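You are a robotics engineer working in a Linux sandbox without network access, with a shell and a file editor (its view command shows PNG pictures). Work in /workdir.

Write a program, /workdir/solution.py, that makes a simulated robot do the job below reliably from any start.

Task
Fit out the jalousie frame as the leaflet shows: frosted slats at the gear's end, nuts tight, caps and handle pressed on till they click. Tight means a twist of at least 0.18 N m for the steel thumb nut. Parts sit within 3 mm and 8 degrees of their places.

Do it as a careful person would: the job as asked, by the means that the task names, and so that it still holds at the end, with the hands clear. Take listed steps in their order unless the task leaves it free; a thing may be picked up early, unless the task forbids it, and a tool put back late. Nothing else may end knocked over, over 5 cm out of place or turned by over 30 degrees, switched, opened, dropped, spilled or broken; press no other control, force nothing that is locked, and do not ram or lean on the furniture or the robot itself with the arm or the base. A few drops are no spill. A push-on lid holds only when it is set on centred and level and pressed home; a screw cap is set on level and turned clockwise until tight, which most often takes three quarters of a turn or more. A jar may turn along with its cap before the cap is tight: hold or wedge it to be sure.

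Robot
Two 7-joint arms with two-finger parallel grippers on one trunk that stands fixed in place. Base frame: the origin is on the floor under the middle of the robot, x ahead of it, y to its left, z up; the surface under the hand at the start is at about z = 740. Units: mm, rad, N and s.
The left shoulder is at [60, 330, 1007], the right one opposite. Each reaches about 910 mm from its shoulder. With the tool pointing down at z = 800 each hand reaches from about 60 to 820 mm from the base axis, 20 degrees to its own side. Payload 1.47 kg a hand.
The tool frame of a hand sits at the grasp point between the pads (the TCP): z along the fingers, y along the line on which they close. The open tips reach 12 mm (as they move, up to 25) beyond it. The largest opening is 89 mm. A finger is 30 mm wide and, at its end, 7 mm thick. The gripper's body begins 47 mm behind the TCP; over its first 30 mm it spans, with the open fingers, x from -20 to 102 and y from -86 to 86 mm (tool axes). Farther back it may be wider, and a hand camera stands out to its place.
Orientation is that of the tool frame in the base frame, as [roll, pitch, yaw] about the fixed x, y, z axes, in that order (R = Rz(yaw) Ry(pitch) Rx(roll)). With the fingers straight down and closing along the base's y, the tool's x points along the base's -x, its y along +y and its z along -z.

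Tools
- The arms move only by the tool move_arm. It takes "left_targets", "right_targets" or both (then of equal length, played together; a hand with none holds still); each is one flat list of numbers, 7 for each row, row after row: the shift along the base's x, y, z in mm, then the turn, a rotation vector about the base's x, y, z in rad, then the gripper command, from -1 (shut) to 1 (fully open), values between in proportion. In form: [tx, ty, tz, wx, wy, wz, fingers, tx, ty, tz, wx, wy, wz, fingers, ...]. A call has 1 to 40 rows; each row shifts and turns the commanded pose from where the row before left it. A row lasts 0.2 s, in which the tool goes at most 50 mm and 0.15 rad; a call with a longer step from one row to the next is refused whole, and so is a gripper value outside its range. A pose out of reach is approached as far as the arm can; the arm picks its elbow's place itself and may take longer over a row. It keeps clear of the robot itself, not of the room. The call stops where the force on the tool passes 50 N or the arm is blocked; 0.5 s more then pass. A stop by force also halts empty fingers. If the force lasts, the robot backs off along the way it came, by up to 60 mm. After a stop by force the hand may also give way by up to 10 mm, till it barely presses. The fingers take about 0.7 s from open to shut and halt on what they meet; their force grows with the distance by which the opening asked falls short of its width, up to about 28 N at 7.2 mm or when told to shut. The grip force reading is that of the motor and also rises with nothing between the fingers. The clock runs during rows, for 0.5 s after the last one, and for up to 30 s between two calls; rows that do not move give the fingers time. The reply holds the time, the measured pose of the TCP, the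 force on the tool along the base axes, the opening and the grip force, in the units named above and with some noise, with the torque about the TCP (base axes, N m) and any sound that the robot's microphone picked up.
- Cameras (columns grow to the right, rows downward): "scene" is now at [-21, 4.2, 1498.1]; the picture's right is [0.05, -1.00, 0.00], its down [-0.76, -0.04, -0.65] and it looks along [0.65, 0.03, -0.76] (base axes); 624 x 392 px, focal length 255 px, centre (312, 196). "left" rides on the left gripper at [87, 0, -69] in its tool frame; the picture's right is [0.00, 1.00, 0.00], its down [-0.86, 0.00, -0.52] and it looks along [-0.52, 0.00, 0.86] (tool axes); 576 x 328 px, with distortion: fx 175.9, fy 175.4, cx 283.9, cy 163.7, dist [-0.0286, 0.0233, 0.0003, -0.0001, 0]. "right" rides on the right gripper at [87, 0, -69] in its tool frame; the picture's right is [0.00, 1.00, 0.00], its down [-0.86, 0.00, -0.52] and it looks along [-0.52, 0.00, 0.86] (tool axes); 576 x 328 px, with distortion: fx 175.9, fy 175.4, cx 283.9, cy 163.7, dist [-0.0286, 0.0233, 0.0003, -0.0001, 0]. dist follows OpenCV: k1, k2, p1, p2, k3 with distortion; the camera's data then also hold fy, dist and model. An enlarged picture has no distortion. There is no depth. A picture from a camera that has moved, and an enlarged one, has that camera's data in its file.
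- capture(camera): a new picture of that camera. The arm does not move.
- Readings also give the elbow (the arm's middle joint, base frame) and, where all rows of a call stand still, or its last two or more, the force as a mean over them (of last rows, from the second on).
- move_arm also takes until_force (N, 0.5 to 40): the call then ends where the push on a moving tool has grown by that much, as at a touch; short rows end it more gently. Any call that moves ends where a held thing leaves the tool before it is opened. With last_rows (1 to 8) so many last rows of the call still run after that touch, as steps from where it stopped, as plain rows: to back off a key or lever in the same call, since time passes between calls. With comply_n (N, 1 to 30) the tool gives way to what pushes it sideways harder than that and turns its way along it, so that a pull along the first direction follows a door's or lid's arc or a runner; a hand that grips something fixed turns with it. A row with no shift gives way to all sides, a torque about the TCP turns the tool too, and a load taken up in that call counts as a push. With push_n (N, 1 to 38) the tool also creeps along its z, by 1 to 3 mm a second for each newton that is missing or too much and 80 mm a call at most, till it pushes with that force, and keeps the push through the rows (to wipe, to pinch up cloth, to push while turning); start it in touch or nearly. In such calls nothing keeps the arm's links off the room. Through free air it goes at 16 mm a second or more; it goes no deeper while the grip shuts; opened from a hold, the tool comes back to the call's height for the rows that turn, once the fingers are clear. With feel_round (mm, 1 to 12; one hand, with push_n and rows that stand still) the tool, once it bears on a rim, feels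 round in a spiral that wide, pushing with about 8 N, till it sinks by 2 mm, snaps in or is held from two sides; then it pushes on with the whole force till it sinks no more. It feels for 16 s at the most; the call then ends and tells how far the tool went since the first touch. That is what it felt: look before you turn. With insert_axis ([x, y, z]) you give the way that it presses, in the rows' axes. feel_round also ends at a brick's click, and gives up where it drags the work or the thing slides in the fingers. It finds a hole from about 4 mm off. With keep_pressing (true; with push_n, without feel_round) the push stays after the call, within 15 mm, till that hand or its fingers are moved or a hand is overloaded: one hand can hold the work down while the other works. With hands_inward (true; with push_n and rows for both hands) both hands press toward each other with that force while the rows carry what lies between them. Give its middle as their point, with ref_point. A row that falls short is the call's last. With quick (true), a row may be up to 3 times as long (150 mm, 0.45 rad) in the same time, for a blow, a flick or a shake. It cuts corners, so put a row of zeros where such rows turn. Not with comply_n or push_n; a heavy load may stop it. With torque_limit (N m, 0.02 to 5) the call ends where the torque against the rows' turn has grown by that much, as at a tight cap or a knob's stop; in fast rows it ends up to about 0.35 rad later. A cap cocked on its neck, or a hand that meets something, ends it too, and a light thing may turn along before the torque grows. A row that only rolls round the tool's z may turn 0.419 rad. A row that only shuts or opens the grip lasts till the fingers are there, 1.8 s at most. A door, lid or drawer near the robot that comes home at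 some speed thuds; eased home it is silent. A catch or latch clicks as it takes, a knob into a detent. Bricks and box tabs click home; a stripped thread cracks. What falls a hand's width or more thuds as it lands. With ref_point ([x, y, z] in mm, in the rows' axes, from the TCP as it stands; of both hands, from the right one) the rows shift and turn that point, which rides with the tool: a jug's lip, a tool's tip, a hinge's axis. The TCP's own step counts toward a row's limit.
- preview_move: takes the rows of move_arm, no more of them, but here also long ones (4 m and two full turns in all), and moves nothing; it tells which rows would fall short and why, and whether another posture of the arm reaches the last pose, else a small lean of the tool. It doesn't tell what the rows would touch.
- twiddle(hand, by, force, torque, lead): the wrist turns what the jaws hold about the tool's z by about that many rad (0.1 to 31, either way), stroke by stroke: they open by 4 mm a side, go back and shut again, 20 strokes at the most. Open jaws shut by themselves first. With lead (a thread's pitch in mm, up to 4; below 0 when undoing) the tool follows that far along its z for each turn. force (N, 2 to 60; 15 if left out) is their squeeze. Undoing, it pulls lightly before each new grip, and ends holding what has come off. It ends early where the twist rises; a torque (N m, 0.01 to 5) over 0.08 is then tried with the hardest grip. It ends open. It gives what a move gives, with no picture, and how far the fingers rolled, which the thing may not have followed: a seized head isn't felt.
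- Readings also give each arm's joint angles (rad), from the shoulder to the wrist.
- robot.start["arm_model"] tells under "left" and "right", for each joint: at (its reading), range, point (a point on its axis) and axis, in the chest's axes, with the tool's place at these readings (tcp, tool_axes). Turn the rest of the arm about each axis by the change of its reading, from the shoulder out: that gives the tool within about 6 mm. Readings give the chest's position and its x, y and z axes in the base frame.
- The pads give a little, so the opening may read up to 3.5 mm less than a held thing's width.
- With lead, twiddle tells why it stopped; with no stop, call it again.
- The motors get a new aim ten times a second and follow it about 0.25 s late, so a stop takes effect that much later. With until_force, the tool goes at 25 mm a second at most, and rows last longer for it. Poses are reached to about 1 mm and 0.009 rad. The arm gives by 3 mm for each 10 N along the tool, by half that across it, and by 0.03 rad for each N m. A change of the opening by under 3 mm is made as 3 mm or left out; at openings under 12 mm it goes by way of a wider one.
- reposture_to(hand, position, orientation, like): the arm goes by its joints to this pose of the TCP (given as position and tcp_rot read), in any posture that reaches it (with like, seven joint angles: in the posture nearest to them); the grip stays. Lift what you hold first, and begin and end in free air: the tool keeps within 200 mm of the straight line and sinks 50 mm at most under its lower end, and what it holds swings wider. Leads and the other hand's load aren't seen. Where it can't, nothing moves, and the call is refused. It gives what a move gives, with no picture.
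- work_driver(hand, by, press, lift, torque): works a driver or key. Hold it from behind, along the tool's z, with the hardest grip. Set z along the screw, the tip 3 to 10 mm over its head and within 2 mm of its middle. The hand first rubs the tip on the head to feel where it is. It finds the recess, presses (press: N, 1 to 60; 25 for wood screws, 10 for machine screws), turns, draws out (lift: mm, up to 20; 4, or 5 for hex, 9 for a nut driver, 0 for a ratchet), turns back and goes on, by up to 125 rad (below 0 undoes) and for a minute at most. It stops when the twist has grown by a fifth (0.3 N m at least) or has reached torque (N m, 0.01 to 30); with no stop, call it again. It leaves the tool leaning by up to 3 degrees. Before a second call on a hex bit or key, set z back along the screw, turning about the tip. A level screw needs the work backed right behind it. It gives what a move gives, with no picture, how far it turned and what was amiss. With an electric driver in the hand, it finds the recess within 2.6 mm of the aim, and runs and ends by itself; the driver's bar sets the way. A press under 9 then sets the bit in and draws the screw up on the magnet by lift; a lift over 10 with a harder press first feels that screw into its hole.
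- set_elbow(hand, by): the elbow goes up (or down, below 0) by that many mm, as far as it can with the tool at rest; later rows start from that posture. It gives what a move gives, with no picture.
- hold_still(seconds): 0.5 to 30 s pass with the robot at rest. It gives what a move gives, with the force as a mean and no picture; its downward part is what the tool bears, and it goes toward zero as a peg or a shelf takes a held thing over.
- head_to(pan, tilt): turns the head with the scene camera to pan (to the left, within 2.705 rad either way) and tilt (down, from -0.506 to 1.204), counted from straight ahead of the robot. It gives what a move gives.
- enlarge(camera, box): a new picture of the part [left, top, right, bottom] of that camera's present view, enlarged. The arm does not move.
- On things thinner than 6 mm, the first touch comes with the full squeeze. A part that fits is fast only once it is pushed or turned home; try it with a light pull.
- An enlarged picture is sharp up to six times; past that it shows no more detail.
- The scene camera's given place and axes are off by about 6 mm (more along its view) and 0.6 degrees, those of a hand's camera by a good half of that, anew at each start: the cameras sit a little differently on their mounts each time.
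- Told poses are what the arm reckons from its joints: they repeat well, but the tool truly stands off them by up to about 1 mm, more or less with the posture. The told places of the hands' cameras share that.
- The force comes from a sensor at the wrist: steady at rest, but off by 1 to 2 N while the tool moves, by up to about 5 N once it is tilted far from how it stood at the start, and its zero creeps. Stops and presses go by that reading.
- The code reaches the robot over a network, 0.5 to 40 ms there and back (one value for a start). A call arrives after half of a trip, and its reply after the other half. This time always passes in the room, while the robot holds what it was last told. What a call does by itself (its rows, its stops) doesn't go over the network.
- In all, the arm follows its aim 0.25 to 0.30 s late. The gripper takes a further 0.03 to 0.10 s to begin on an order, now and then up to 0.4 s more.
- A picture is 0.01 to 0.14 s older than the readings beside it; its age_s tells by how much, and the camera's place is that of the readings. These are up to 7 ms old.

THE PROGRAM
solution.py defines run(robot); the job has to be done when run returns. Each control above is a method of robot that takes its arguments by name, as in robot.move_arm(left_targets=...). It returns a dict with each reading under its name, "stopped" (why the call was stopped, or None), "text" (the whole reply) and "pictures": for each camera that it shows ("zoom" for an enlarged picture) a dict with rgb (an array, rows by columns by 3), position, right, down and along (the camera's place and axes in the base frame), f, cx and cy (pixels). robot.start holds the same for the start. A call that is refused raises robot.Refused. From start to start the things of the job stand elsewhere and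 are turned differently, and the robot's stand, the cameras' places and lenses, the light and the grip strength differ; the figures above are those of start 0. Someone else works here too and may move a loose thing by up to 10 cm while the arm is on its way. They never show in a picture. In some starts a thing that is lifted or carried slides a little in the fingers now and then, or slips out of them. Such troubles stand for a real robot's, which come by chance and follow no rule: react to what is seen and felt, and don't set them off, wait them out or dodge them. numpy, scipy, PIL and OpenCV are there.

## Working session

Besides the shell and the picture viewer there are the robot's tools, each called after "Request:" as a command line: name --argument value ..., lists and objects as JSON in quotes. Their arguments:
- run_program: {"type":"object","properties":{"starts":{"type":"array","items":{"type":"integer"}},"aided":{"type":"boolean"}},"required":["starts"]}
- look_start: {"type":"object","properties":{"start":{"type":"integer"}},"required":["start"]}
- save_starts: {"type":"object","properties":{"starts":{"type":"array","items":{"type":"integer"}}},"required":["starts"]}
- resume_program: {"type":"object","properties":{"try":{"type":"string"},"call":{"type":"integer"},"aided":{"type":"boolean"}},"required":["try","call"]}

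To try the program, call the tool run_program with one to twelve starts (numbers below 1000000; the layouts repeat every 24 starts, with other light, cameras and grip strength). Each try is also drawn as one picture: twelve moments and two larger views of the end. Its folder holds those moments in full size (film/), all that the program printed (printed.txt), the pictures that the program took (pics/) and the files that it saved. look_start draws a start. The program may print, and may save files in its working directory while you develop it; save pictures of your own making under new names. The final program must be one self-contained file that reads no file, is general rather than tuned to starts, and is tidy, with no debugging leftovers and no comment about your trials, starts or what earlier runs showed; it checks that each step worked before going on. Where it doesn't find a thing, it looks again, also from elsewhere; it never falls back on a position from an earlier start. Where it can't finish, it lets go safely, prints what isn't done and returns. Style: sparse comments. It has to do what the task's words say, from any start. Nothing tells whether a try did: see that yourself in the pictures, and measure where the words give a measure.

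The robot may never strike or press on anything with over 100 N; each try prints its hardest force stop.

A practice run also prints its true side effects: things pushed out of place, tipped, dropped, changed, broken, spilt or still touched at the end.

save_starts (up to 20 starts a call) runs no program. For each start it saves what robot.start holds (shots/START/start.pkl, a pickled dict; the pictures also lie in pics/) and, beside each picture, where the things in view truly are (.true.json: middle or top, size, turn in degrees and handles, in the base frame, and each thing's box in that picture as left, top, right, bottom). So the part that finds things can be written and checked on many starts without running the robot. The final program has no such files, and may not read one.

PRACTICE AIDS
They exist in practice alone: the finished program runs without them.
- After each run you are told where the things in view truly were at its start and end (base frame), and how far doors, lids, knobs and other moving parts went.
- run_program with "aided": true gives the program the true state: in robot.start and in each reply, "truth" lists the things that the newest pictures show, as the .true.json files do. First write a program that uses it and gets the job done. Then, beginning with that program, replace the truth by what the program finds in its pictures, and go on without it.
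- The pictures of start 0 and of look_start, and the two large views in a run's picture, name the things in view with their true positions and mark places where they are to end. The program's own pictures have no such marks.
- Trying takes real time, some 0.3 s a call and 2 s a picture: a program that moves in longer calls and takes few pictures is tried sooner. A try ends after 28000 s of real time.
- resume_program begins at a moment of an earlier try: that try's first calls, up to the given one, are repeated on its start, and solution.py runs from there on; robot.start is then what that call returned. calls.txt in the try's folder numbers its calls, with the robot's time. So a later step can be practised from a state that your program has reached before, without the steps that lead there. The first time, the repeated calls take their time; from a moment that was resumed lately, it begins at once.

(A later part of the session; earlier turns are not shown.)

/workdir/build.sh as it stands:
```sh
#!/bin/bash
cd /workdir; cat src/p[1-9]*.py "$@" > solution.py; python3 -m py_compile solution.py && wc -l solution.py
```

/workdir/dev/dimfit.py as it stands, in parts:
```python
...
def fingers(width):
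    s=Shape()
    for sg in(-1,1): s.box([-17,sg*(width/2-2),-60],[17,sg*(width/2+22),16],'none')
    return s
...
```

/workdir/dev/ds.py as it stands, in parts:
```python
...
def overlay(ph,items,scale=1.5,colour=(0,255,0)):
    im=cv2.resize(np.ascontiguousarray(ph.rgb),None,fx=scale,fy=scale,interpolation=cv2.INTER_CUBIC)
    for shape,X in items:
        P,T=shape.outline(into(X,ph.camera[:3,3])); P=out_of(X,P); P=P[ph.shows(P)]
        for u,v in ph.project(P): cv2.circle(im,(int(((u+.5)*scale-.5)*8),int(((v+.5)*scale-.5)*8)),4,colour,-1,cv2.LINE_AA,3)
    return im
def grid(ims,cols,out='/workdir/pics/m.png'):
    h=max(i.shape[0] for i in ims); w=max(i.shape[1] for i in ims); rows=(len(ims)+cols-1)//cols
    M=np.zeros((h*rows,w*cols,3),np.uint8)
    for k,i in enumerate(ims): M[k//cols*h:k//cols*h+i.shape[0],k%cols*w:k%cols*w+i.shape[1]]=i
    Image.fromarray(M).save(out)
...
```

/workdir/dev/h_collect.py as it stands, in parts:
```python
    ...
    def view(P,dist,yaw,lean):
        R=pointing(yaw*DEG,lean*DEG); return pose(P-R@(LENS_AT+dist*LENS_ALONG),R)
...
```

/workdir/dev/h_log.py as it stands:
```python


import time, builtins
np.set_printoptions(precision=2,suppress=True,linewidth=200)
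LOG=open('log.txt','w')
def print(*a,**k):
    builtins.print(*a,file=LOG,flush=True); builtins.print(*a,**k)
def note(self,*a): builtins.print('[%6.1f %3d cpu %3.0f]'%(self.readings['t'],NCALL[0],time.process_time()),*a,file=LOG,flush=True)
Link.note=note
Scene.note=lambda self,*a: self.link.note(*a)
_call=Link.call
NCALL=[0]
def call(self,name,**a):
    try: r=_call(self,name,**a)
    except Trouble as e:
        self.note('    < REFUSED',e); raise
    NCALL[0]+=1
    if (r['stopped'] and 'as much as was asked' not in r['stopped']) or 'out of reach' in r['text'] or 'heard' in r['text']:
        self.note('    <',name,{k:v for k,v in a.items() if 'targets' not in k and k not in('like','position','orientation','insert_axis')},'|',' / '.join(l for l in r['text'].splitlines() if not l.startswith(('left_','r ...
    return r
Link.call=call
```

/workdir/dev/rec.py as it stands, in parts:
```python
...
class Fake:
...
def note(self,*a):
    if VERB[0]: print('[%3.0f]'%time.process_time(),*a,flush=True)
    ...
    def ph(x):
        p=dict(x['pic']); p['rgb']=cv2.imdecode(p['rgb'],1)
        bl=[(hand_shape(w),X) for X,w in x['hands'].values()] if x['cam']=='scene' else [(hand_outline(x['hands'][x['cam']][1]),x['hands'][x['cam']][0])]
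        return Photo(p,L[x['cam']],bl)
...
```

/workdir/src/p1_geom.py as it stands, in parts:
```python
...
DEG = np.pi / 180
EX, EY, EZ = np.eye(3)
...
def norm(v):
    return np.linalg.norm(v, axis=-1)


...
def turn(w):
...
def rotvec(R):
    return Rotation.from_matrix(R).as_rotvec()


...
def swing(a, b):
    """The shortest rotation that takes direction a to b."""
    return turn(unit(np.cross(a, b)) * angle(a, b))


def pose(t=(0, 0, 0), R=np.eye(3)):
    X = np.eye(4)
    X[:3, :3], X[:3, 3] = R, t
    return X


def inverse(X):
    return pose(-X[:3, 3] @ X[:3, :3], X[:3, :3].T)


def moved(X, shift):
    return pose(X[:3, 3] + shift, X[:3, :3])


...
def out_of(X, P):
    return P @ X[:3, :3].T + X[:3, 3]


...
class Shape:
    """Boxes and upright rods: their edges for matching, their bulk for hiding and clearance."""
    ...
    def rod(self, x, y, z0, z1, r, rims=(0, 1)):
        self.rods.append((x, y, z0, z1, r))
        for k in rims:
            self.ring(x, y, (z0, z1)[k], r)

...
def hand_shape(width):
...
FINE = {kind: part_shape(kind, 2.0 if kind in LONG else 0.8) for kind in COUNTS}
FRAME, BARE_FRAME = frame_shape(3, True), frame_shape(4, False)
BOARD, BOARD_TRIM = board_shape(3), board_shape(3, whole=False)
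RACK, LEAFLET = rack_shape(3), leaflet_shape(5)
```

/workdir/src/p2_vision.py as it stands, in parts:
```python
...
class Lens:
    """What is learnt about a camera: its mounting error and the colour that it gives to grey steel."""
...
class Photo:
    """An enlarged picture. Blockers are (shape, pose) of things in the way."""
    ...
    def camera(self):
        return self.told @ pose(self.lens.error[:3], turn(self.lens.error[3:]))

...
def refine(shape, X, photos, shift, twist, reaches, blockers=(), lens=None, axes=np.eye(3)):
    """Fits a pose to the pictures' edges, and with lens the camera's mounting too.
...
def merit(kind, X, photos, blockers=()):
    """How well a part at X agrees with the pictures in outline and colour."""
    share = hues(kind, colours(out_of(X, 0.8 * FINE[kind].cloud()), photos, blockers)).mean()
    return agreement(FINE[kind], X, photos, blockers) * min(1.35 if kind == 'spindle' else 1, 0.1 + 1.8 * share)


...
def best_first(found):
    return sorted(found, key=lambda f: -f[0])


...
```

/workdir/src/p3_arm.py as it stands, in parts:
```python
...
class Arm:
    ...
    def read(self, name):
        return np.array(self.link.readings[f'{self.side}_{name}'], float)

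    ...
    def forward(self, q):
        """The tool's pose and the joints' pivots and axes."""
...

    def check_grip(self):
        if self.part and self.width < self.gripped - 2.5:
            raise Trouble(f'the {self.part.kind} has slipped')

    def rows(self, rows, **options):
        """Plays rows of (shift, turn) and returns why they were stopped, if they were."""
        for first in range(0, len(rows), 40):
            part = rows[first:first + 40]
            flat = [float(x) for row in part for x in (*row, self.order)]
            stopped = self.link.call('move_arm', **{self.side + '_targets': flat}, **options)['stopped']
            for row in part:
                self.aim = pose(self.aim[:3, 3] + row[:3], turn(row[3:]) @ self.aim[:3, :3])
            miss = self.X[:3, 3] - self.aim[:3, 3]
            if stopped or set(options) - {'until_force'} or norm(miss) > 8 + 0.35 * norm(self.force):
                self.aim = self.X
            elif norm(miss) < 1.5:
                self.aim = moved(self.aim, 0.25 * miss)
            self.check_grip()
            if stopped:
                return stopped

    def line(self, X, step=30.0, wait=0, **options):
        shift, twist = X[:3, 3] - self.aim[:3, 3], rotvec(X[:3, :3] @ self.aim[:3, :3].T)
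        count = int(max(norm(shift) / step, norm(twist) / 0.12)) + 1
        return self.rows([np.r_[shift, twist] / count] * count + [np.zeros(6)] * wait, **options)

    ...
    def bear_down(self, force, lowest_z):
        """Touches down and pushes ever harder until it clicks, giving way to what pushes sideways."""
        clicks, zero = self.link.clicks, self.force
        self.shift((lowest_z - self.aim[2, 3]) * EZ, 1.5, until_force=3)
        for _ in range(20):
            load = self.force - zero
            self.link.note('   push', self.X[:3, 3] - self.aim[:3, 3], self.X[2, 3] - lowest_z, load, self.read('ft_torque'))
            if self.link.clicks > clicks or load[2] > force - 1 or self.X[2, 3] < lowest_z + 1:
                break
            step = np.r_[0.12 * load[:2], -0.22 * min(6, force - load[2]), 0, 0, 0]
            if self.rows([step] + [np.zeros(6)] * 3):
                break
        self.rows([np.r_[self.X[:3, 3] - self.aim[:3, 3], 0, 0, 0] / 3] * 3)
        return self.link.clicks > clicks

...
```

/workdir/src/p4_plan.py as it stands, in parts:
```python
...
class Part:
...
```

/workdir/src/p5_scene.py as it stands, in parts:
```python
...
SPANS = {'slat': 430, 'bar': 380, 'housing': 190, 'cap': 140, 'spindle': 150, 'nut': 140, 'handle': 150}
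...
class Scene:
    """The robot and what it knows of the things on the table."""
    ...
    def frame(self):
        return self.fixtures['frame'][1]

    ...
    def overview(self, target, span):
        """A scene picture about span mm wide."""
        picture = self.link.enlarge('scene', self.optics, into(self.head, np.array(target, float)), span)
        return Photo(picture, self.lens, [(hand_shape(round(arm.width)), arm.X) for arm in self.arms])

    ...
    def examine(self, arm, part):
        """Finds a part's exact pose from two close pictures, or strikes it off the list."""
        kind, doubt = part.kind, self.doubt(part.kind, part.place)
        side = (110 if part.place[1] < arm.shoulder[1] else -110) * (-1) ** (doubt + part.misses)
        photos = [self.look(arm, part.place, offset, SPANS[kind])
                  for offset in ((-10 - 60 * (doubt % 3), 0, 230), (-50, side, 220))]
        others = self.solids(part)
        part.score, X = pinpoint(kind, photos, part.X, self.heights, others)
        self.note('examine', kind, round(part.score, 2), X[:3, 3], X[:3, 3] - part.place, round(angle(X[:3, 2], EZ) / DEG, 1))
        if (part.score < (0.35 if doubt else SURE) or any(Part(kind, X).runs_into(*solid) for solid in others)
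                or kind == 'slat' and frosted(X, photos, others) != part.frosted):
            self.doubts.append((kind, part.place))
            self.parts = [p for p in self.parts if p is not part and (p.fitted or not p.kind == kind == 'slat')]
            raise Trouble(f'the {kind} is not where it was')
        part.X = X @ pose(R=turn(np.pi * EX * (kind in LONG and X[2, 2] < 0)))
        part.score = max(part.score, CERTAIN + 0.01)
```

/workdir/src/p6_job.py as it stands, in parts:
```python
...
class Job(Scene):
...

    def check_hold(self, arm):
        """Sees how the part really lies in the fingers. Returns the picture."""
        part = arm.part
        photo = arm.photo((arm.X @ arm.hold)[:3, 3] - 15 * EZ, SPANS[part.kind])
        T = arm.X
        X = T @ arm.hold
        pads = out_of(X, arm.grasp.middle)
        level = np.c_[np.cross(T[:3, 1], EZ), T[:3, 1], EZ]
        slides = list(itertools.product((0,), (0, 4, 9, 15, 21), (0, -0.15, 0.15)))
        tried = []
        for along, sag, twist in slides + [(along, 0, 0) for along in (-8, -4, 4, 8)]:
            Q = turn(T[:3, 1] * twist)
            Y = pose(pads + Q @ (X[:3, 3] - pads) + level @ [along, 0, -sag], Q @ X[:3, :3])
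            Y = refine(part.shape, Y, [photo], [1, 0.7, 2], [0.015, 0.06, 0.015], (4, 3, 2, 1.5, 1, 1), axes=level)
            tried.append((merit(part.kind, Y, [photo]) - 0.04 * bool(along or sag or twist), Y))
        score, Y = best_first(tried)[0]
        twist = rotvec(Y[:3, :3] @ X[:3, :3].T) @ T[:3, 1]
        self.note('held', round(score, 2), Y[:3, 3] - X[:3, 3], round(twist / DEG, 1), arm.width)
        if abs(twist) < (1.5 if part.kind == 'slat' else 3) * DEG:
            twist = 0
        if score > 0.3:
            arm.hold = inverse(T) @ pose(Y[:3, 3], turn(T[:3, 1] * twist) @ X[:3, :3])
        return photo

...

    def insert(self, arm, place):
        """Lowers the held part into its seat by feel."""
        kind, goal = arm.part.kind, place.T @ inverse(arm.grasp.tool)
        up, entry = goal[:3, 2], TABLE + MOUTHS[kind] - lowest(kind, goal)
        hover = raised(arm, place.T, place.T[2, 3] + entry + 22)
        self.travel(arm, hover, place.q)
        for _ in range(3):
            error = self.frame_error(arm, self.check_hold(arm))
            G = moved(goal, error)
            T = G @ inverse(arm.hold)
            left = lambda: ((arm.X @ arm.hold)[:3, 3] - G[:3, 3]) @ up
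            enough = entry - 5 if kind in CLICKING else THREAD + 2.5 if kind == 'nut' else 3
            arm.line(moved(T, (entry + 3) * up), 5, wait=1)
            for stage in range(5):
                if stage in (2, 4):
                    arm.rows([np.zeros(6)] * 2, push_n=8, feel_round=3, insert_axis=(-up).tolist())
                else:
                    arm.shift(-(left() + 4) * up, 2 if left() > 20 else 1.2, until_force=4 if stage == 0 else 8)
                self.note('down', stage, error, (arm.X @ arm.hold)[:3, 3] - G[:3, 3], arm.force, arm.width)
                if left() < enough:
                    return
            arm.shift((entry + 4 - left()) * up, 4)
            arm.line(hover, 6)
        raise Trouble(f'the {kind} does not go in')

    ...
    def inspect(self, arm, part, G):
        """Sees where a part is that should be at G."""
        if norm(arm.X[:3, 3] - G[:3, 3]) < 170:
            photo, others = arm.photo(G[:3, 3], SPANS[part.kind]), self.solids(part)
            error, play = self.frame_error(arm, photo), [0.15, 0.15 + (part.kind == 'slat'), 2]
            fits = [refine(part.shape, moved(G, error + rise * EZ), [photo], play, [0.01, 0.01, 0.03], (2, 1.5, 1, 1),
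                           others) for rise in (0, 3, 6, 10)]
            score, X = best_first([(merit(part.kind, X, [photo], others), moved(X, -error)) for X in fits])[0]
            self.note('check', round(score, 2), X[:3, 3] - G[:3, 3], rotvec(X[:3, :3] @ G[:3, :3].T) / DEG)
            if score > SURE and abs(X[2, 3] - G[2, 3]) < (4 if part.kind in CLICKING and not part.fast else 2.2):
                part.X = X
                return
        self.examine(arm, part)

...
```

View /workdir/pics/m.png

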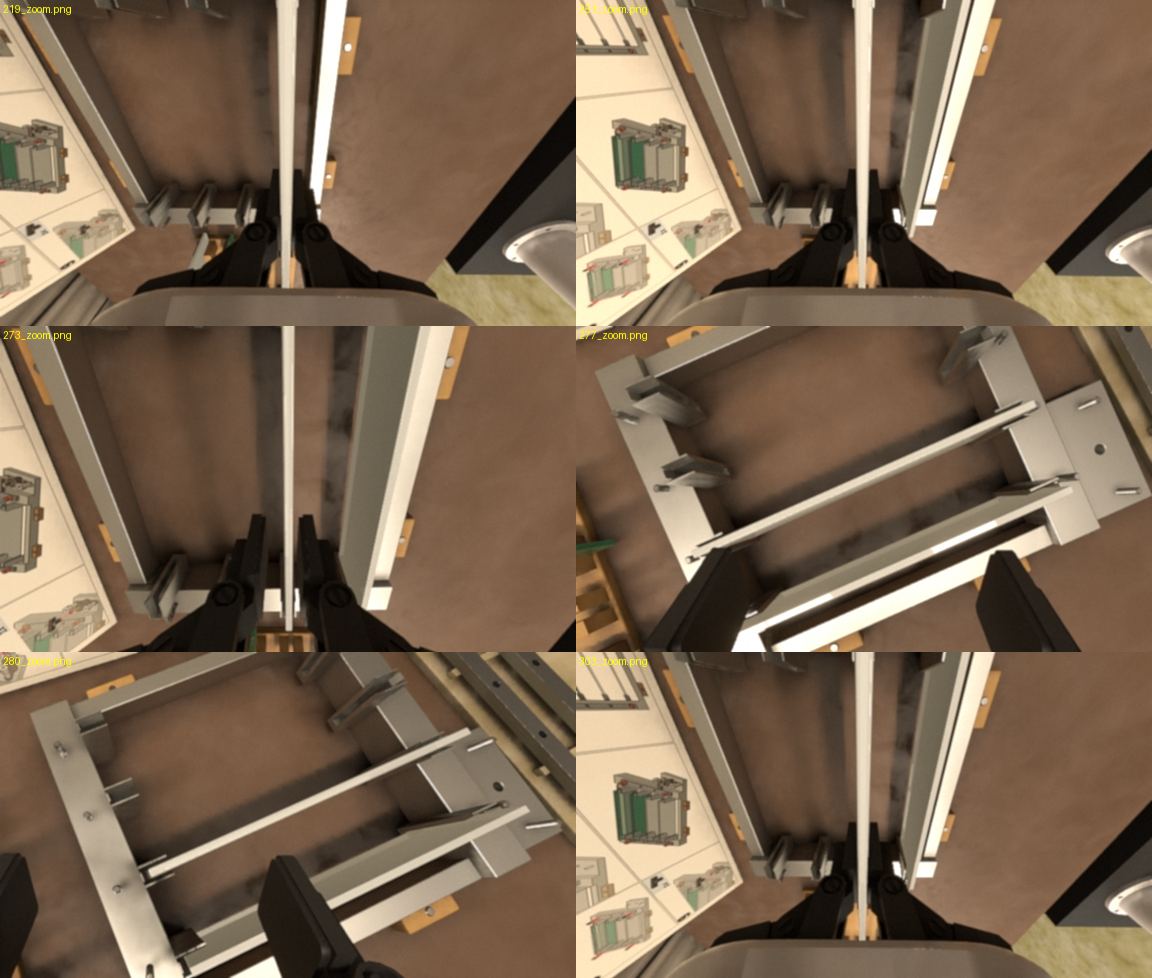

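```bash
cd /workdir; df -h . | tail -1; du -sh runs; python3 - <<'E'
p='src/p3_arm.py'; s=open(p).read()
s=s.replace("norm(miss) > 8 + 0.35 * norm(self.force)","norm(miss) > 8 + 1.5 * norm(self.force)")
a=s.index("        for _ in range(20):\n            load"); b=s.index("        return self.link.clicks > clicks")
s=s[:a]+'''        for _ in range(24):
            load = self.force - zero
            if self.link.clicks > clicks or load[2] > force - 1 or self.X[2, 3] < lowest_z + 1:
                break
            step = np.r_[0.25 * load[:2], -0.3 * min(10, force + 2 - load[2]), 0, 0, 0]
            if self.rows([step / 2] * 2 + [np.zeros(6)] * 2):
                break
        self.link.note('   push', _, self.X[:3, 3] - self.aim[:3, 3], round(self.X[2, 3] - lowest_z, 1), load)
        self.line(self.X, 5)
'''+s[b:]
s=s.replace('''    def check_grip(self):''','''    def bulk(self):
        """(shape, pose) of the hand and the links."""
        solids, ends = [(hand_shape(round(self.width)), self.X)], self.forward(self.joints)[1][[1, 3, 5]]
        for a, b in zip(ends, [*ends[1:], out_of(self.X, -200 * EZ)]):
            link = Shape(10)
            link.rod(0, 0, -50, norm(b - a) + 50, 65, rims=())
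            solids.append((link, pose(a, swing(EZ, b - a + 1e-3 * EX))))
        return solids

    def check_grip(self):''')
open(p,'w').write(s)

p='src/p5_scene.py'; s=open(p).read()
s=s.replace("return Photo(picture, self.lens, [(hand_shape(round(arm.width)), arm.X) for arm in self.arms])","return Photo(picture, self.lens, self.left.bulk() + self.right.bulk())")
open(p,'w').write(s)

p='src/p6_job.py'; s=open(p).read()
a=s.index("    def check_hold(self, arm):"); b=s.index("    def insert(self, arm, place):")
s=s[:a]+'''    def view(self, arm, kind, place):
        """A picture of a part at the hand. A slat shows its face only to the scene camera."""
        return self.overview(place, 420) if kind == 'slat' else arm.photo(place, SPANS[kind])

    def check_hold(self, arm):
        """Sees how the part really lies in the fingers. Returns the picture."""
        part, slat = arm.part, arm.part.kind == 'slat'
        photo = self.view(arm, part.kind, (arm.X @ arm.hold)[:3, 3] - 15 * EZ)
        T, others = arm.X, self.solids(part)
        X = moved(T @ arm.hold, self.frame_error(arm, photo) * slat)
        pads = out_of(X, arm.grasp.middle)
        level = np.c_[np.cross(T[:3, 1], EZ), T[:3, 1], EZ]
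        twists = (0, *np.outer((-1, 1), (0.04, 0.08, 0.12, 0.17, 0.22, 0.28)).ravel()) if slat else (0, -0.15, 0.15)
        slides = list(itertools.product((0,), (0, 4, 9, 15, 21), twists))
        tried = []
        for along, sag, twist in slides + [(along, 0, 0) for along in (-12, -8, -4, 4, 8, 12)]:
            Q = turn(T[:3, 1] * twist)
            Y = pose(pads + Q @ (X[:3, 3] - pads) + level @ [along, 0, -sag], Q @ X[:3, :3])
            Y = refine(part.shape, Y, [photo], [1, 0.7, 2], [0.015, 0.06, 0.015], (4, 3, 2, 1.5, 1, 1), others, axes=level)
            tried.append((merit(part.kind, Y, [photo], others) - 0.04 * bool(along or sag or twist), Y))
        score, Y = best_first(tried)[0]
        shift, twist = Y[:3, 3] - X[:3, 3], rotvec(Y[:3, :3] @ X[:3, :3].T) @ T[:3, 1]
        self.note('held', round(score, 2), shift, round(twist / DEG, 1), arm.width)
        self.dump('held', [photo], T=T, X=X, Y=Y, kind=part.kind, score=score)
        twist *= abs(twist) > (0.7 if slat else 3) * DEG
        if slat:
            shift = level @ (shift @ level * [abs(shift @ level[:, 0]) > 2.2, 0, abs(shift[2]) > 2.2])
        if score > 0.3:
            arm.hold = inverse(T) @ pose((T @ arm.hold)[:3, 3] + shift, turn(T[:3, 1] * twist) @ X[:3, :3])
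        return photo

    def frame_error(self, arm, photo):
        """How far the frame seems to lie from where this arm reckons it."""
        others = [(part.shape, arm.X @ arm.hold if part is arm.part else part.X) for part in self.parts]
        play = 2 if photo.lens is self.lens else 0.7
        F = refine(FRAME, arm.frame, [photo], [play, play, 0.1], [1e-4, 1e-4, 0.001], (3, 2.5, 2, 1.5, 1, 1), others)
        return (F[:3, 3] - arm.frame[:3, 3]) * [1, 1, 0]

'''+s[b:]
s=s.replace("""            error = self.frame_error(arm, self.check_hold(arm))
""","""            photo = self.check_hold(arm)
            error = self.frame_error(arm, arm.photo(goal[:3, 3], SPANS[kind]) if kind == 'slat' else photo)
""")
s=s.replace("photo, others = arm.photo(G[:3, 3], SPANS[part.kind]), self.solids(part)\n            error, play","photo, others = self.view(arm, part.kind, G[:3, 3]), self.solids(part)\n            error, play")
s=s.replace("""            self.note('check', round(score, 2)""","""            self.dump('check', [photo], G=G, X=X, kind=part.kind, score=score)
            self.note('check', round(score, 2)""")
open(p,'w').write(s)
p='src/p5_scene.py'; s=open(p).read()
s=s.replace("""        self.note('examine', kind,""","""        self.dump('examine', photos, near=part.X, X=X, kind=kind, score=part.score, part=self.parts.index(part))
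        self.note('examine', kind,""")
open(p,'w').write(s)
E
cat >> dev/h_log.py <<'E'
import pickle
def _ph(p): return dict(png=cv2.imencode('.png',p.rgb)[1],f=p.f,centre=p.centre,told=p.told,error=p.lens.error.copy(),grey=p.lens.grey,blockers=[(s.boxes,s.rods,X) for s,X in p.blockers])
def dump(self,tag,photos,**k):
    pickle.dump(dict(k,photos=[_ph(p) for p in photos],fix={n:v[1] for n,v in self.fixtures.items()},parts=[(p.kind,p.X,p.score,p.frosted,p.fitted) for p in self.parts],frames=[a.frame for a in self.arms]),open('d%04d_%s_%s.pkl'%(NCALL[0],tag,k.get('kind')),'wb'))
Scene.dump=dump
E
cat >> dev/rec.py <<'E'
Scene.dump=lambda *a,**k:None
def undump(f):
    d=pickle.load(open(f,'rb')); job=Job(Fake()); ph=[]
    for p in d['photos']:
        L=Lens(); L.error,L.grey=p['error'],p['grey']; R=p['told'][:3,:3]; bl=[]
        for boxes,rods,X in p['blockers']:
            s=Shape(10); s.boxes,s.rods=boxes,rods; bl.append((s,X))
        ph.append(Photo(dict(rgb=cv2.imdecode(p['png'],1),f=p['f'],cx=p['centre'][0]+.5,cy=p['centre'][1]+.5,right=R[:,0],down=R[:,1],along=R[:,2],position=p['told'][:3,3]),L,bl))
    job.fixtures={n:({'frame':FRAME,'leaflet':LEAFLET,'board':BOARD,'rack':RACK}[n],X) for n,X in d['fix'].items()}
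    for k,X,sc,fr,fit in d['parts']:
        job.parts.append(Part(k,X,sc,fr)); job.parts[-1].fitted=fit
    job.left.frame,job.right.frame=d['frames']
    return job,ph,d
E
cat > dev/lg.sh <<'E'
#!/bin/bash
# compact log view
grep -v identify /workdir/runs/$1/log.txt | grep -v "^      " | sed -E 's/ cpu +[0-9]+\]/]/; s/ +/ /g; s/([0-9]\.[0-9]{2})[0-9]+/\1/g' | cut -c1-${W:-170}
E
chmod +x dev/lg.sh; ./build.sh dev/h_log.py
```

```text
/dev/vda        252G  2.6G   79G   4% /
1.1G	runs
1770 solution.py
```

Request:
run_program --starts '[48,52]'

```text
start 48: the program ran to its end; ended at 1542 s after 903 calls; force stops 0; side effects: none; picture: runs/021_start48/film.png
truly, at the start (base frame, mm): frosted glass slat middle [623.0, 419.0, 789.0], turned -92.0 degrees; frosted glass slat middle [723.0, 416.0, 789.0], turned -92.0 degrees; green glass slat middle [573.0, 420.0, 789.0], turned -92.0 degrees; green glass slat middle [673.0, 418.0, 789.0], turned -92.0 degrees; link bar middle [625.0, -187.0, 760.0], turned -86.0 degrees; link bar middle [629.0, -239.0, 760.0], turned -86.0 degrees; worm spindle middle [726.0, -412.0, 768.0], turned -57.0 degrees; gear housing middle [794.0, -238.0, 758.0], turned -139.0 degrees; keeper cap middle [555.0, -296.0, 758.0], turned -86.0 degrees; keeper cap middle [513.0, -299.0, 758.0], turned -86.0 degrees; keeper cap middle [651.0, -465.0, 749.0], turned 167.0 degrees; keeper cap middle [487.0, -453.0, 749.0], turned -136.0 degrees; steel thumb nut middle [598.0, -293.0, 765.0], turned -86.0 degrees; steel thumb nut middle [695.0, -326.0, 760.0], turned -20.0 degrees; tee handle middle [894.0, -311.0, 750.0], turned 169.0 degrees; slat holder middle [648.0, 418.0, 761.0], turned -92.0 degrees
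truly, at the end (base frame, mm): frosted glass slat middle [565.0, 74.0, 791.0], turned 90.0 degrees; frosted glass slat middle [625.0, 74.0, 791.0], turned 90.0 degrees; green glass slat middle [745.0, 74.0, 792.0], turned 90.0 degrees; green glass slat middle [685.0, 74.0, 791.0], turned 90.0 degrees; link bar middle [655.0, -70.0, 784.0], turned -90.0 degrees; link bar middle [655.0, 220.0, 784.0], turned 90.0 degrees; worm spindle middle [571.0, -125.0, 776.0], turned -102.0 degrees; gear housing middle [794.0, -238.0, 758.0], turned -139.0 degrees; keeper cap middle [745.0, 220.0, 798.0], turned -14.0 degrees; keeper cap middle [565.0, 220.0, 798.0], turned -23.0 degrees; keeper cap middle [745.0, -70.0, 798.0], turned -89.0 degrees; keeper cap middle [565.0, -70.0, 798.0], turned -20.0 degrees; steel thumb nut middle [598.0, -293.0, 765.0], turned -86.0 degrees; steel thumb nut middle [695.0, -326.0, 760.0], turned -20.0 degrees; tee handle middle [894.0, -311.0, 750.0], turned 169.0 degrees
Stopped: the housing is nowhere to be seen. Not done: housing, nut, nut, handle.

start 52: the program ran to its end; ended at 1251 s after 772 calls; force stops 0; side effects: none; picture: runs/021_start52/film.png
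truly, at the start (base frame, mm): frosted glass slat middle [635.0, 335.0, 789.0], turned -80.0 degrees; frosted glass slat middle [734.0, 352.0, 789.0], turned -80.0 degrees; green glass slat middle [586.0, 327.0, 789.0], turned -80.0 degrees; green glass slat middle [685.0, 344.0, 789.0], turned -80.0 degrees; link bar middle [685.0, -322.0, 760.0], turned -86.0 degrees; link bar middle [685.0, -369.0, 760.0], turned -90.0 degrees; worm spindle middle [613.0, -284.0, 751.0], turned -2.0 degrees; gear housing middle [913.0, -404.0, 753.0], turned -7.0 degrees; keeper cap middle [607.0, -420.0, 758.0], turned -90.0 degrees; keeper cap middle [490.0, -436.0, 749.0], turned -5.0 degrees; keeper cap middle [549.0, -526.0, 749.0], turned 102.0 degrees; keeper cap middle [427.0, -376.0, 749.0], turned 179.0 degrees; steel thumb nut middle [650.0, -420.0, 765.0], turned -90.0 degrees; steel thumb nut middle [641.0, -515.0, 751.0], turned -1.0 degrees; tee handle middle [677.0, -568.0, 750.0], turned 175.0 degrees
truly, at the end (base frame, mm): frosted glass slat middle [565.0, -26.0, 791.0], turned -90.0 degrees; frosted glass slat middle [625.0, -26.0, 792.0], turned -90.0 degrees; green glass slat middle [685.0, -25.0, 791.0], turned -90.0 degrees; green glass slat middle [745.0, -26.0, 791.0], turned 90.0 degrees; link bar middle [655.0, -170.0, 784.0], turned -90.0 degrees; link bar middle [656.0, 119.0, 784.0], turned 90.0 degrees; worm spindle middle [613.0, -284.0, 751.0], turned -2.0 degrees; gear housing middle [913.0, -404.0, 753.0], turned -7.0 degrees; keeper cap middle [745.0, -170.0, 798.0], turned 18.0 degrees; keeper cap middle [396.0, -65.0, 749.0], turned 160.0 degrees; keeper cap middle [745.0, 120.0, 798.0], turned -152.0 degrees; keeper cap middle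 [565.0, -170.0, 798.0], turned -152.0 degrees; steel thumb nut middle [651.0, -420.0, 765.0], turned -90.0 degrees; steel thumb nut middle [641.0, -515.0, 751.0], turned -1.0 degrees; tee handle middle [677.0, -568.0, 750.0], turned 175.0 degrees
Trying again: the cap has slipped.
Trying again: the cap is not where it was.
Trying again: there is no way to grip the cap.
Trying again: there is no way to grip the cap.
Trying again: there is no way to grip the cap.
Trying again: there is no way to grip the cap.
Trying again: there is no way to grip the cap.
Trying again: there is no way to grip the cap.
Trying again: there is no way to grip the cap.
Trying again: there is no way to grip the cap.
Trying again: there is no way to grip the cap.
Trying again: there is no way to grip the cap.
Trying again: there is no way to grip the cap.
Trying again: there is no way to grip the cap.
Trying again: there is no way to grip the cap.
Stopped: the cap could not be fitted. Not done: cap, spindle, housing, nut, nut, handle.
```

```bash
cd /workdir; dev/lg.sh 021_start48 | grep -E "slat|held|check|down|push|housing" | head -62; echo; dev/lg.sh 021_start52 | grep -B3 -A32 "===== left cap -90" | head -60; dev/lg.sh 021_start52 | head -14
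```

```text
[ 144.4 62] examine housing 0.37 [ 795.24 -236.62 755.74] [-3.72 3.83 2.24] 7.7
[ 169.7 73] examine housing 0.1 [675.15 194.83 825.53] [-0.74 1.06 -0. ] 0.0
[ 190.7 83] examine housing 0.14 [767.95 -19.87 792.78] [-1.9 -0.14 -0.75] 5.2
[ 211.2 93] examine housing 0.16 [802.17 186.35 793.42] [ 2.82 0.78 -0.05] 8.1
[ 233.4 104] examine housing 0.07 [209.12 -33.81 753.47] [-0.12 -0.19 0. ] 7.4
[ 258.1 119] examine housing 0.26 [ 793.99 -236.77 753.5 ] [19.69 8. -8.58] 0.0
[ 275.4 130] examine housing 0.07 [379.79 770.72 753.5 ] [-26.82 0.21 0. ] 0.0
[ 317.8 154] examine housing 0.17 [324.3 814.85 753.5 ] [19.6 20.11 -0. ] 0.0
[ 317.8 154] ===== left slat -90 0
[ 326.2 161] examine slat 0.79 [622.29 418.78 789.46] [-1.48 -0.18 0. ] 0.0
[ 326.2 161] plan slat left final cost 1.7 leans 0/0 w 5 slack 18/11 [0. 0. 4.71] [ 0. 0. 20.] [564.58 75.15 815.94] [ 0. -0. -1.]
[ 356.0 175] held 0.91 [ 0.1 -0.88 -1.26] 0.1 4.8
[ 368.5 178] down 0 [-0.01 -0.31 0. ] [ 0.41 -0.26 0.43] [-0.1 -0.4 -0.6] 4.8
[ 373.2 183] check 0.92 [ 0.01 -0.87 -0.42] [ 0. -0.76 -0.03]
[ 373.2 183] ===== left slat -30 0
[ 380.9 190] examine slat 0.82 [722.19 415.92 789.46] [-1.63 -0.71 0. ] 0.0
[ 380.9 190] plan slat left final cost 1.7 leans 0/0 w 5 slack 18/11 [0. 0. 4.71] [ 0. 0. 20.] [624.58 75.01 815.95] [ 0. -0. -1.]
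[ 407.1 206] held 0.91 [ 0.1 -0.87 -1.26] 0.1 4.8
[ 419.5 209] down 0 [-0.13 -0.15 0. ] [0.24 0.31 0.14] [ 0. -0.1 -1.9] 4.8
[ 424.1 214] check 0.91 [-0. -0.57 -0.97] [-0.01 -0.03 -0.07]
[ 424.1 214] ===== left slat 30 0
[ 432.1 221] examine slat 0.64 [672.01 416.35 789.46] [-1.75 -1.19 0. ] 0.0
[ 432.1 221] plan slat left final cost 1.7 leans 0/0 w 5 slack 18/11 [0. 0. 4.71] [ 0. 0. 20.] [684.58 74.88 815.95] [ 0. -0. -1.]
[ 459.4 237] held 0.86 [ 0.08 -1.54 -0.94] 0.0 4.8
[ 468.8 240] down 0 [ 0.21 -0. -0. ] [-0.13 0.4 27.82] [-0.1 1.4 -2.2] 4.8
[ 472.5 241] down 1 [ 0.21 -0. -0. ] [0.65 0.25 0.12] [-1.3 3.9 3.2] 4.8
[ 477.6 246] check 0.87 [-0. -1.13 -0.75] [ 0.07 -0.06 -0.05]
[ 477.6 246] ===== left slat 90 0
[ 486.3 253] examine slat 0.69 [571.63 419.78 789.46] [-2.03 0.15 -0. ] 0.0
[ 486.3 253] plan slat left final cost 2.8 leans 25/25 w 5 slack 18/11 [0. 0. 4.71] [ 0. 0. 20.] [744.58 76.73 815.51] [-0. -0.42 -0.91]
[ 516.3 268] held 0.87 [-0.01 -1.24 -1.22] -0.0 4.8
[ 529.3 271] down 0 [ 0. 0.2 -0. ] [0.53 0.07 0.11] [-0.1 -0.3 -2.3] 4.8
[ 534.0 276] check 0.86 [ 0. -0.86 -0.35] [ 0.02 -0.04 -0.25]
[ 567.7 299] held 0.6 [ 0.42 -0.33 -0.58] 0.4 17.9
[ 573.6 301] down 0 [ 0.23 -0.23 -0. ] [0.27 0.27 0.56] [-0.2 -0.1 0.1] 17.9
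[ 578.4 306] check 0.51 [0. 0.11 0.09] [-0.12 -0.04 0.05]
[ 615.2 329] held 0.61 [ 0.05 -0.48 0.42] 0.1 17.9
[ 619.9 331] set down [-0.2 0.43 0.29]
[ 659.9 360] held 0.61 [-0. 0.14 1.46] 0.5 17.9
[ 665.9 362] down 0 [-0. 0.07 -0. ] [ 1.23 -0.16 1.57] [-0.1 0.2 0.8] 17.9
[ 670.5 367] check 0.54 [ 0. -0.15 -0.08] [ 0.15 -0.04 -0.02]
[ 712.7 393] held 0.63 [-0.26 -0.72 -0.06] 0.1 15.1
[ 717.9 395] down 0 [-0.03 0.06 -0. ] [ 0.06 0.07 10.3 ] [-0.3 -0.8 -0.3] 15.1
[ 720.8 396] down 1 [-0.03 0.06 -0. ] [-0.08 -0.28 0.93] [-3.5 -2. 4.9] 15.1
[ 725.9 401] check 0.69 [-0.08 0.01 0.97] [-0.14 -0.08 -0. ]
[ 740.6 411] push 5 [ 2. 0.75 13.5 ] 8.6 [-3.3 -1.6 14.6]
[ 746.6 417] check 0.76 [-0.01 -0.01 -0.05] [-0.02 -0.08 -0. ]
[ 780.6 441] held 0.64 [-0.01 -0.51 0.02] 0.0 14.8
[ 786.3 443] down 0 [ 0.09 -0.04 -0. ] [-0.16 -0.05 1.19] [-0.5 -0.3 0.4] 14.8
[ 791.0 448] check 0.66 [-0.07 -0.02 1.04] [ 0.02 0.17 -0. ]
[ 807.5 458] push 5 [ 3.05 1.75 13.6 ] 8.1 [-3.3 -1.7 18.8]
[ 813.5 464] check 0.71 [-0.04 -0.01 0.53] [-0.14 0.05 -0. ]
[ 844.6 488] held 0.63 [ 0.07 -0.46 0.82] 0.1 14.8
[ 849.1 490] set down [0.29 0.01 0.08]
[ 892.3 519] held 0.63 [-0.82 0.17 0.1 ] -0.9 15.1
[ 896.8 521] down 0 [-0.44 0.21 -0. ] [ 0.14 -0.29 10.55] [-1.1 -0.2 0. ] 15.1
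[ 900.3 522] down 1 [-0.44 0.21 -0. ] [ 0.38 -0.09 1.85] [-0.6 -0.3 0.5] 15.1
[ 904.9 527] check 0.78 [ 0.28 -0.01 1.23] [ 0.2 -0.01 0. ]
[ 923.6 539] push 7 [ 4.17 -0.6 19.2 ] 8.0 [-4.9 0.9 21.3]
[ 929.8 545] check 0.8 [-0.08 -0.14 0.75] [ 0.09 0.09 -0. ]
[ 964.2 570] held 0.64 [0.16 0.28 0.38] 0.1 15.7
[ 969.0 572] set down [-0.12 0.26 -0.35]

[ 861.0 531] < move_arm {} | heard: snap
[ 861.0 531] push 6 [ 2.55 -0.83 16.5 ] 7.7 [-4.6 1.1 18.2]
[ 867.2 537] check 0.81 [ 0.03 -0.06 -0.22] [0.12 0.03 0. ]
[ 867.2 537] ===== left cap -90 145
[ 878.0 545] examine cap 0.81 [429.66 152.06 749. ] [-1.3 0.29 -0. ] 180.0
[ 878.0 545] plan cap left stage cost 2.3 leans 0/0 w 15 slack 18/11 [-0. 0. 19.08] [0. 0. 1.] [395.42 -65.01 767.08] [-0. -0. -1.]
[ 898.4 550] hover 0.79 [ 0.22 -0.48 0.02] [-0.05 0.04 0. ]
[ 904.8 554] grip 15.0 15 [ 0.31 0.51 -0.2 ] [-0.3 0.2 -0.4]
[ 914.1 561] held 0.71 [-0.65 -0.63 0.36] -0.2 15.0
[ 918.9 563] set down [ 0.22 -0.21 0.08]
[ 931.6 575] examine cap 0.76 [395.12 -65.3 749. ] [-0.51 -0.11 -0.08] 180.0
Trying again: there is no way to grip the cap.
[ 953.2 583] examine cap 0.77 [395.44 -64.93 749. ] [0.32 0.37 0. ] 180.0
Trying again: there is no way to grip the cap.
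[ 971.9 600] survey 
[ 982.5 607] examine cap 0.74 [395.21 -65.03 749. ] [-0.23 -0.09 -0. ] 180.0
Trying again: there is no way to grip the cap.
[1002.8 615] examine cap 0.79 [395.53 -64.9 749. ] [ 0.32 0.13 -0. ] 180.0
Trying again: there is no way to grip the cap.
[1021.2 632] survey 
[1032.8 639] examine cap 0.78 [395.37 -64.98 749. ] [-0.16 -0.09 0. ] 180.0
Trying again: there is no way to grip the cap.
[1052.8 647] examine cap 0.79 [395.53 -64.97 749. ] [0.16 0.01 0. ] 180.0
Trying again: there is no way to grip the cap.
[1071.5 664] survey 
[1082.4 671] examine cap 0.77 [395.23 -65.17 749. ] [-0.3 -0.2 0. ] 180.0
Trying again: there is no way to grip the cap.
[1103.2 679] examine cap 0.81 [395.57 -65.01 749. ] [ 0.34 0.16 -0. ] 180.0
Trying again: there is no way to grip the cap.
[1121.9 696] survey 
[1132.7 703] examine cap 0.8 [395.3 -65.21 749. ] [-0.27 -0.19 0. ] 180.0
Trying again: there is no way to grip the cap.
[1152.9 711] examine cap 0.76 [395.5 -65.02 749. ] [ 0.2 0.19 -0. ] 180.0
Trying again: there is no way to grip the cap.
[1171.6 728] survey 
[1182.5 735] examine cap 0.77 [395.28 -65. 749. ] [-0.22 0.02 0. ] 180.0
[ 34.3 19] calibrate left 0.71 [654.68 -25.5 739.81] [-1.71 0.28 1.23 0. 0. 0. ] [178. 165. 149.5]
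[ 62.7 35] calibrate right 0.72 [655.42 -25.02 739.94] [ 0.06 0.36 -3.19 0. 0. 0. ] [159. 145. 134.]
[ 67.4 49] fixture board 0.85 [ 686.32 -394.43 739.99] 0.12
[ 67.4 49] fixture rack 0.82 [659.23 338.74 739.8 ] 9.72
[ 67.4 51] survey 
[ 126.9 58] examine handle 0.56 [ 677.17 -570.03 747.92] [-4.6 -0.37 -0.08] 95.0
[ 135.0 66] examine nut 0.63 [ 641.69 -514.67 751.15] [-2.13 0.29 0. ] 76.0
[ 160.1 81] examine spindle 0.57 [ 613.18 -274.89 752.75] [ 2.29 -11.3 -18.33] 95.1
[ 160.1 81] ===== left slat -90 0
[ 172.0 88] examine slat 0.79 [634.65 334.65 789.3 ] [-0.18 0.27 -0. ] 0.0
[ 172.0 88] plan slat left final cost 1.7 leans 0/0 w 5 slack 18/11 [0. 0. 4.71] [ 0. 0. 20.] [564.68 -25.51 815.83] [ 0. 0. -1.]
[ 182.5 91] hover 0.88 [ 0.32 0.06 -0.01] [0. 0.01 0.06]
[ 190.1 95] grip 4.8 5 [ 0.23 -0.1 0.3 ] [-0.6 -0.3 -0.4]
[ 200.1 102] held 0.9 [ 0.04 0.21 -0.62] -0.0 4.8
```

```bash
cd /workdir; dev/lg.sh 021_start52 | grep -B22 -A14 "has slipped" | head -50; python3 - <<'E'
import sys; sys.path.insert(0,'dev')
from rec import *
ims=[]
for f in ['runs/021_start48/d0062_examine_housing.pkl','runs/021_start52/d0081_examine_spindle.pkl','runs/021_start52/d0575_examine_cap.pkl']:
    job,ph,d=undump(f)
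    ims+=[overlay(p,[(FINE[d['kind']],d['X'])],1.2) for p in ph]
grid(ims,2)
E
```

```text
[ 588.9 339] press [ 0.17 0.04 -0.98] [0.95 0.25 0.17] 597.55
[ 597.7 345] < move_arm {} | heard: snap
[ 597.7 345] push 5 [ 1.75 0.95 13.3 ] 7.7 [-2.4 -0.4 14.7]
[ 603.7 351] check 0.79 [-0.03 0.05 0.32] [ 0.02 -0.04 0. ]
[ 603.7 351] ===== right cap -90 -145
[ 614.3 359] examine cap 0.86 [ 427.28 -376.47 749. ] [-1.81 0.14 0. ] 0.0
[ 614.3 359] plan cap right final cost 2.5 leans 0/0 w 15 slack 18/11 [ 0. 0. 19.08] [0. 0. 1.] [ 565.42 -170.02 818.02] [ 0. -0. -1.]
[ 625.7 364] hover 0.81 [-0.08 0.12 0.01] [-0.03 0.03 -0. ]
[ 632.4 368] grip 15.0 15 [ 0.1 -0.17 0.51] [-0.4 0. -0.3]
[ 640.4 375] held 0.68 [ 0. -0.23 0.28] -0.5 15.0
[ 646.1 377] down 0 [-0.17 -0.27 0. ] [-0.15 0.15 1.75] [-0.2 -0.1 -0.1] 15.0
[ 650.7 382] check 0.77 [0.09 0.01 0.94] [-0.07 0.01 0. ]
[ 658.6 386] press [ 0. 0. -1.] [1. 0. 0.] 459.90
[ 668.6 393] < move_arm {} | heard: snap
[ 668.6 393] push 6 [ 4.02 1.43 16.4 ] 8.0 [-4.8 -1.6 23.5]
[ 674.8 399] check 0.77 [-0.02 0.08 0.27] [ 0.02 -0.02 -0. ]
[ 674.8 399] ===== left cap 90 145
[ 684.5 407] examine cap 0.84 [ 490.21 -436.15 749. ] [-1.73 -0.11 0. ] 0.0
[ 684.5 407] plan cap right stage cost 1.6 leans 0/0 w 15 slack 18/11 [ 0. 0. 19.08] [0. 0. 1.] [415.42 -25.01 769.08] [ 0. 0. -1.]
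[ 691.1 412] hover 0.83 [-0.24 -0.04 -0. ] [ 0.06 -0.03 0. ]
[ 697.4 416] grip 15.6 15 [ 0.44 -0.29 -0.28] [-0.3 -0.2 0.1]
[ 705.6 421] < move_arm {} | heard: thud / stopped in row 4 (right hand): the held thing left the tool; the commanded pose is now the measured one
Trying again: the cap has slipped.
[ 719.7 432] examine cap 0.01 [433.1 -18.53 747.5 ] [17.47 6.47 -1.51] 90.0
Trying again: the cap is not where it was.
[ 727.2 449] survey 
[ 747.9 457] examine spindle 0.67 [ 613.2 -283.62 753.19] [12.95 -7.41 -5.46] 86.6
[ 757.7 465] examine cap 0.84 [ 549.11 -526.55 749. ] [-2.06 -0.17 0. ] 0.0
[ 757.7 465] plan cap right stage cost 1.6 leans 0/0 w 15 slack 18/11 [ 0. 0. 19.08] [0. 0. 1.] [415.42 -25.01 769.08] [ 0. 0. -1.]
[ 764.9 470] hover 0.79 [-0.34 0.09 0.02] [-0.03 0.04 0. ]
[ 771.2 474] grip 15.3 15 [-0.38 -0.05 -0.7 ] [-0.4 -0.2 0. ]
[ 781.1 481] held 0.69 [-0.02 0.12 -0.06] -0.3 15.3
[ 786.0 483] set down [ 0.16 -0.37 0.06]
[ 804.1 497] examine cap 0.82 [415.24 -25.63 749. ] [-0.38 -0.22 -0.06] 0.0
[ 804.1 497] plan cap left final cost 3.5 leans 5/5 w 15 slack 18/11 [ 7. 0. 21.08] [0. 0. 1.] [740.25 127.15 819.2 ] [ 0.04 -0.08 -1. ]
[ 819.2 502] hover 0.79 [ 0.07 -0.44 -0.02] [ 0.06 -0.03 0. ]
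[ 825.0 506] grip 15.6 15 [ 0.29 -0.04 0.02] [-0.1 0.5 0. ]
```

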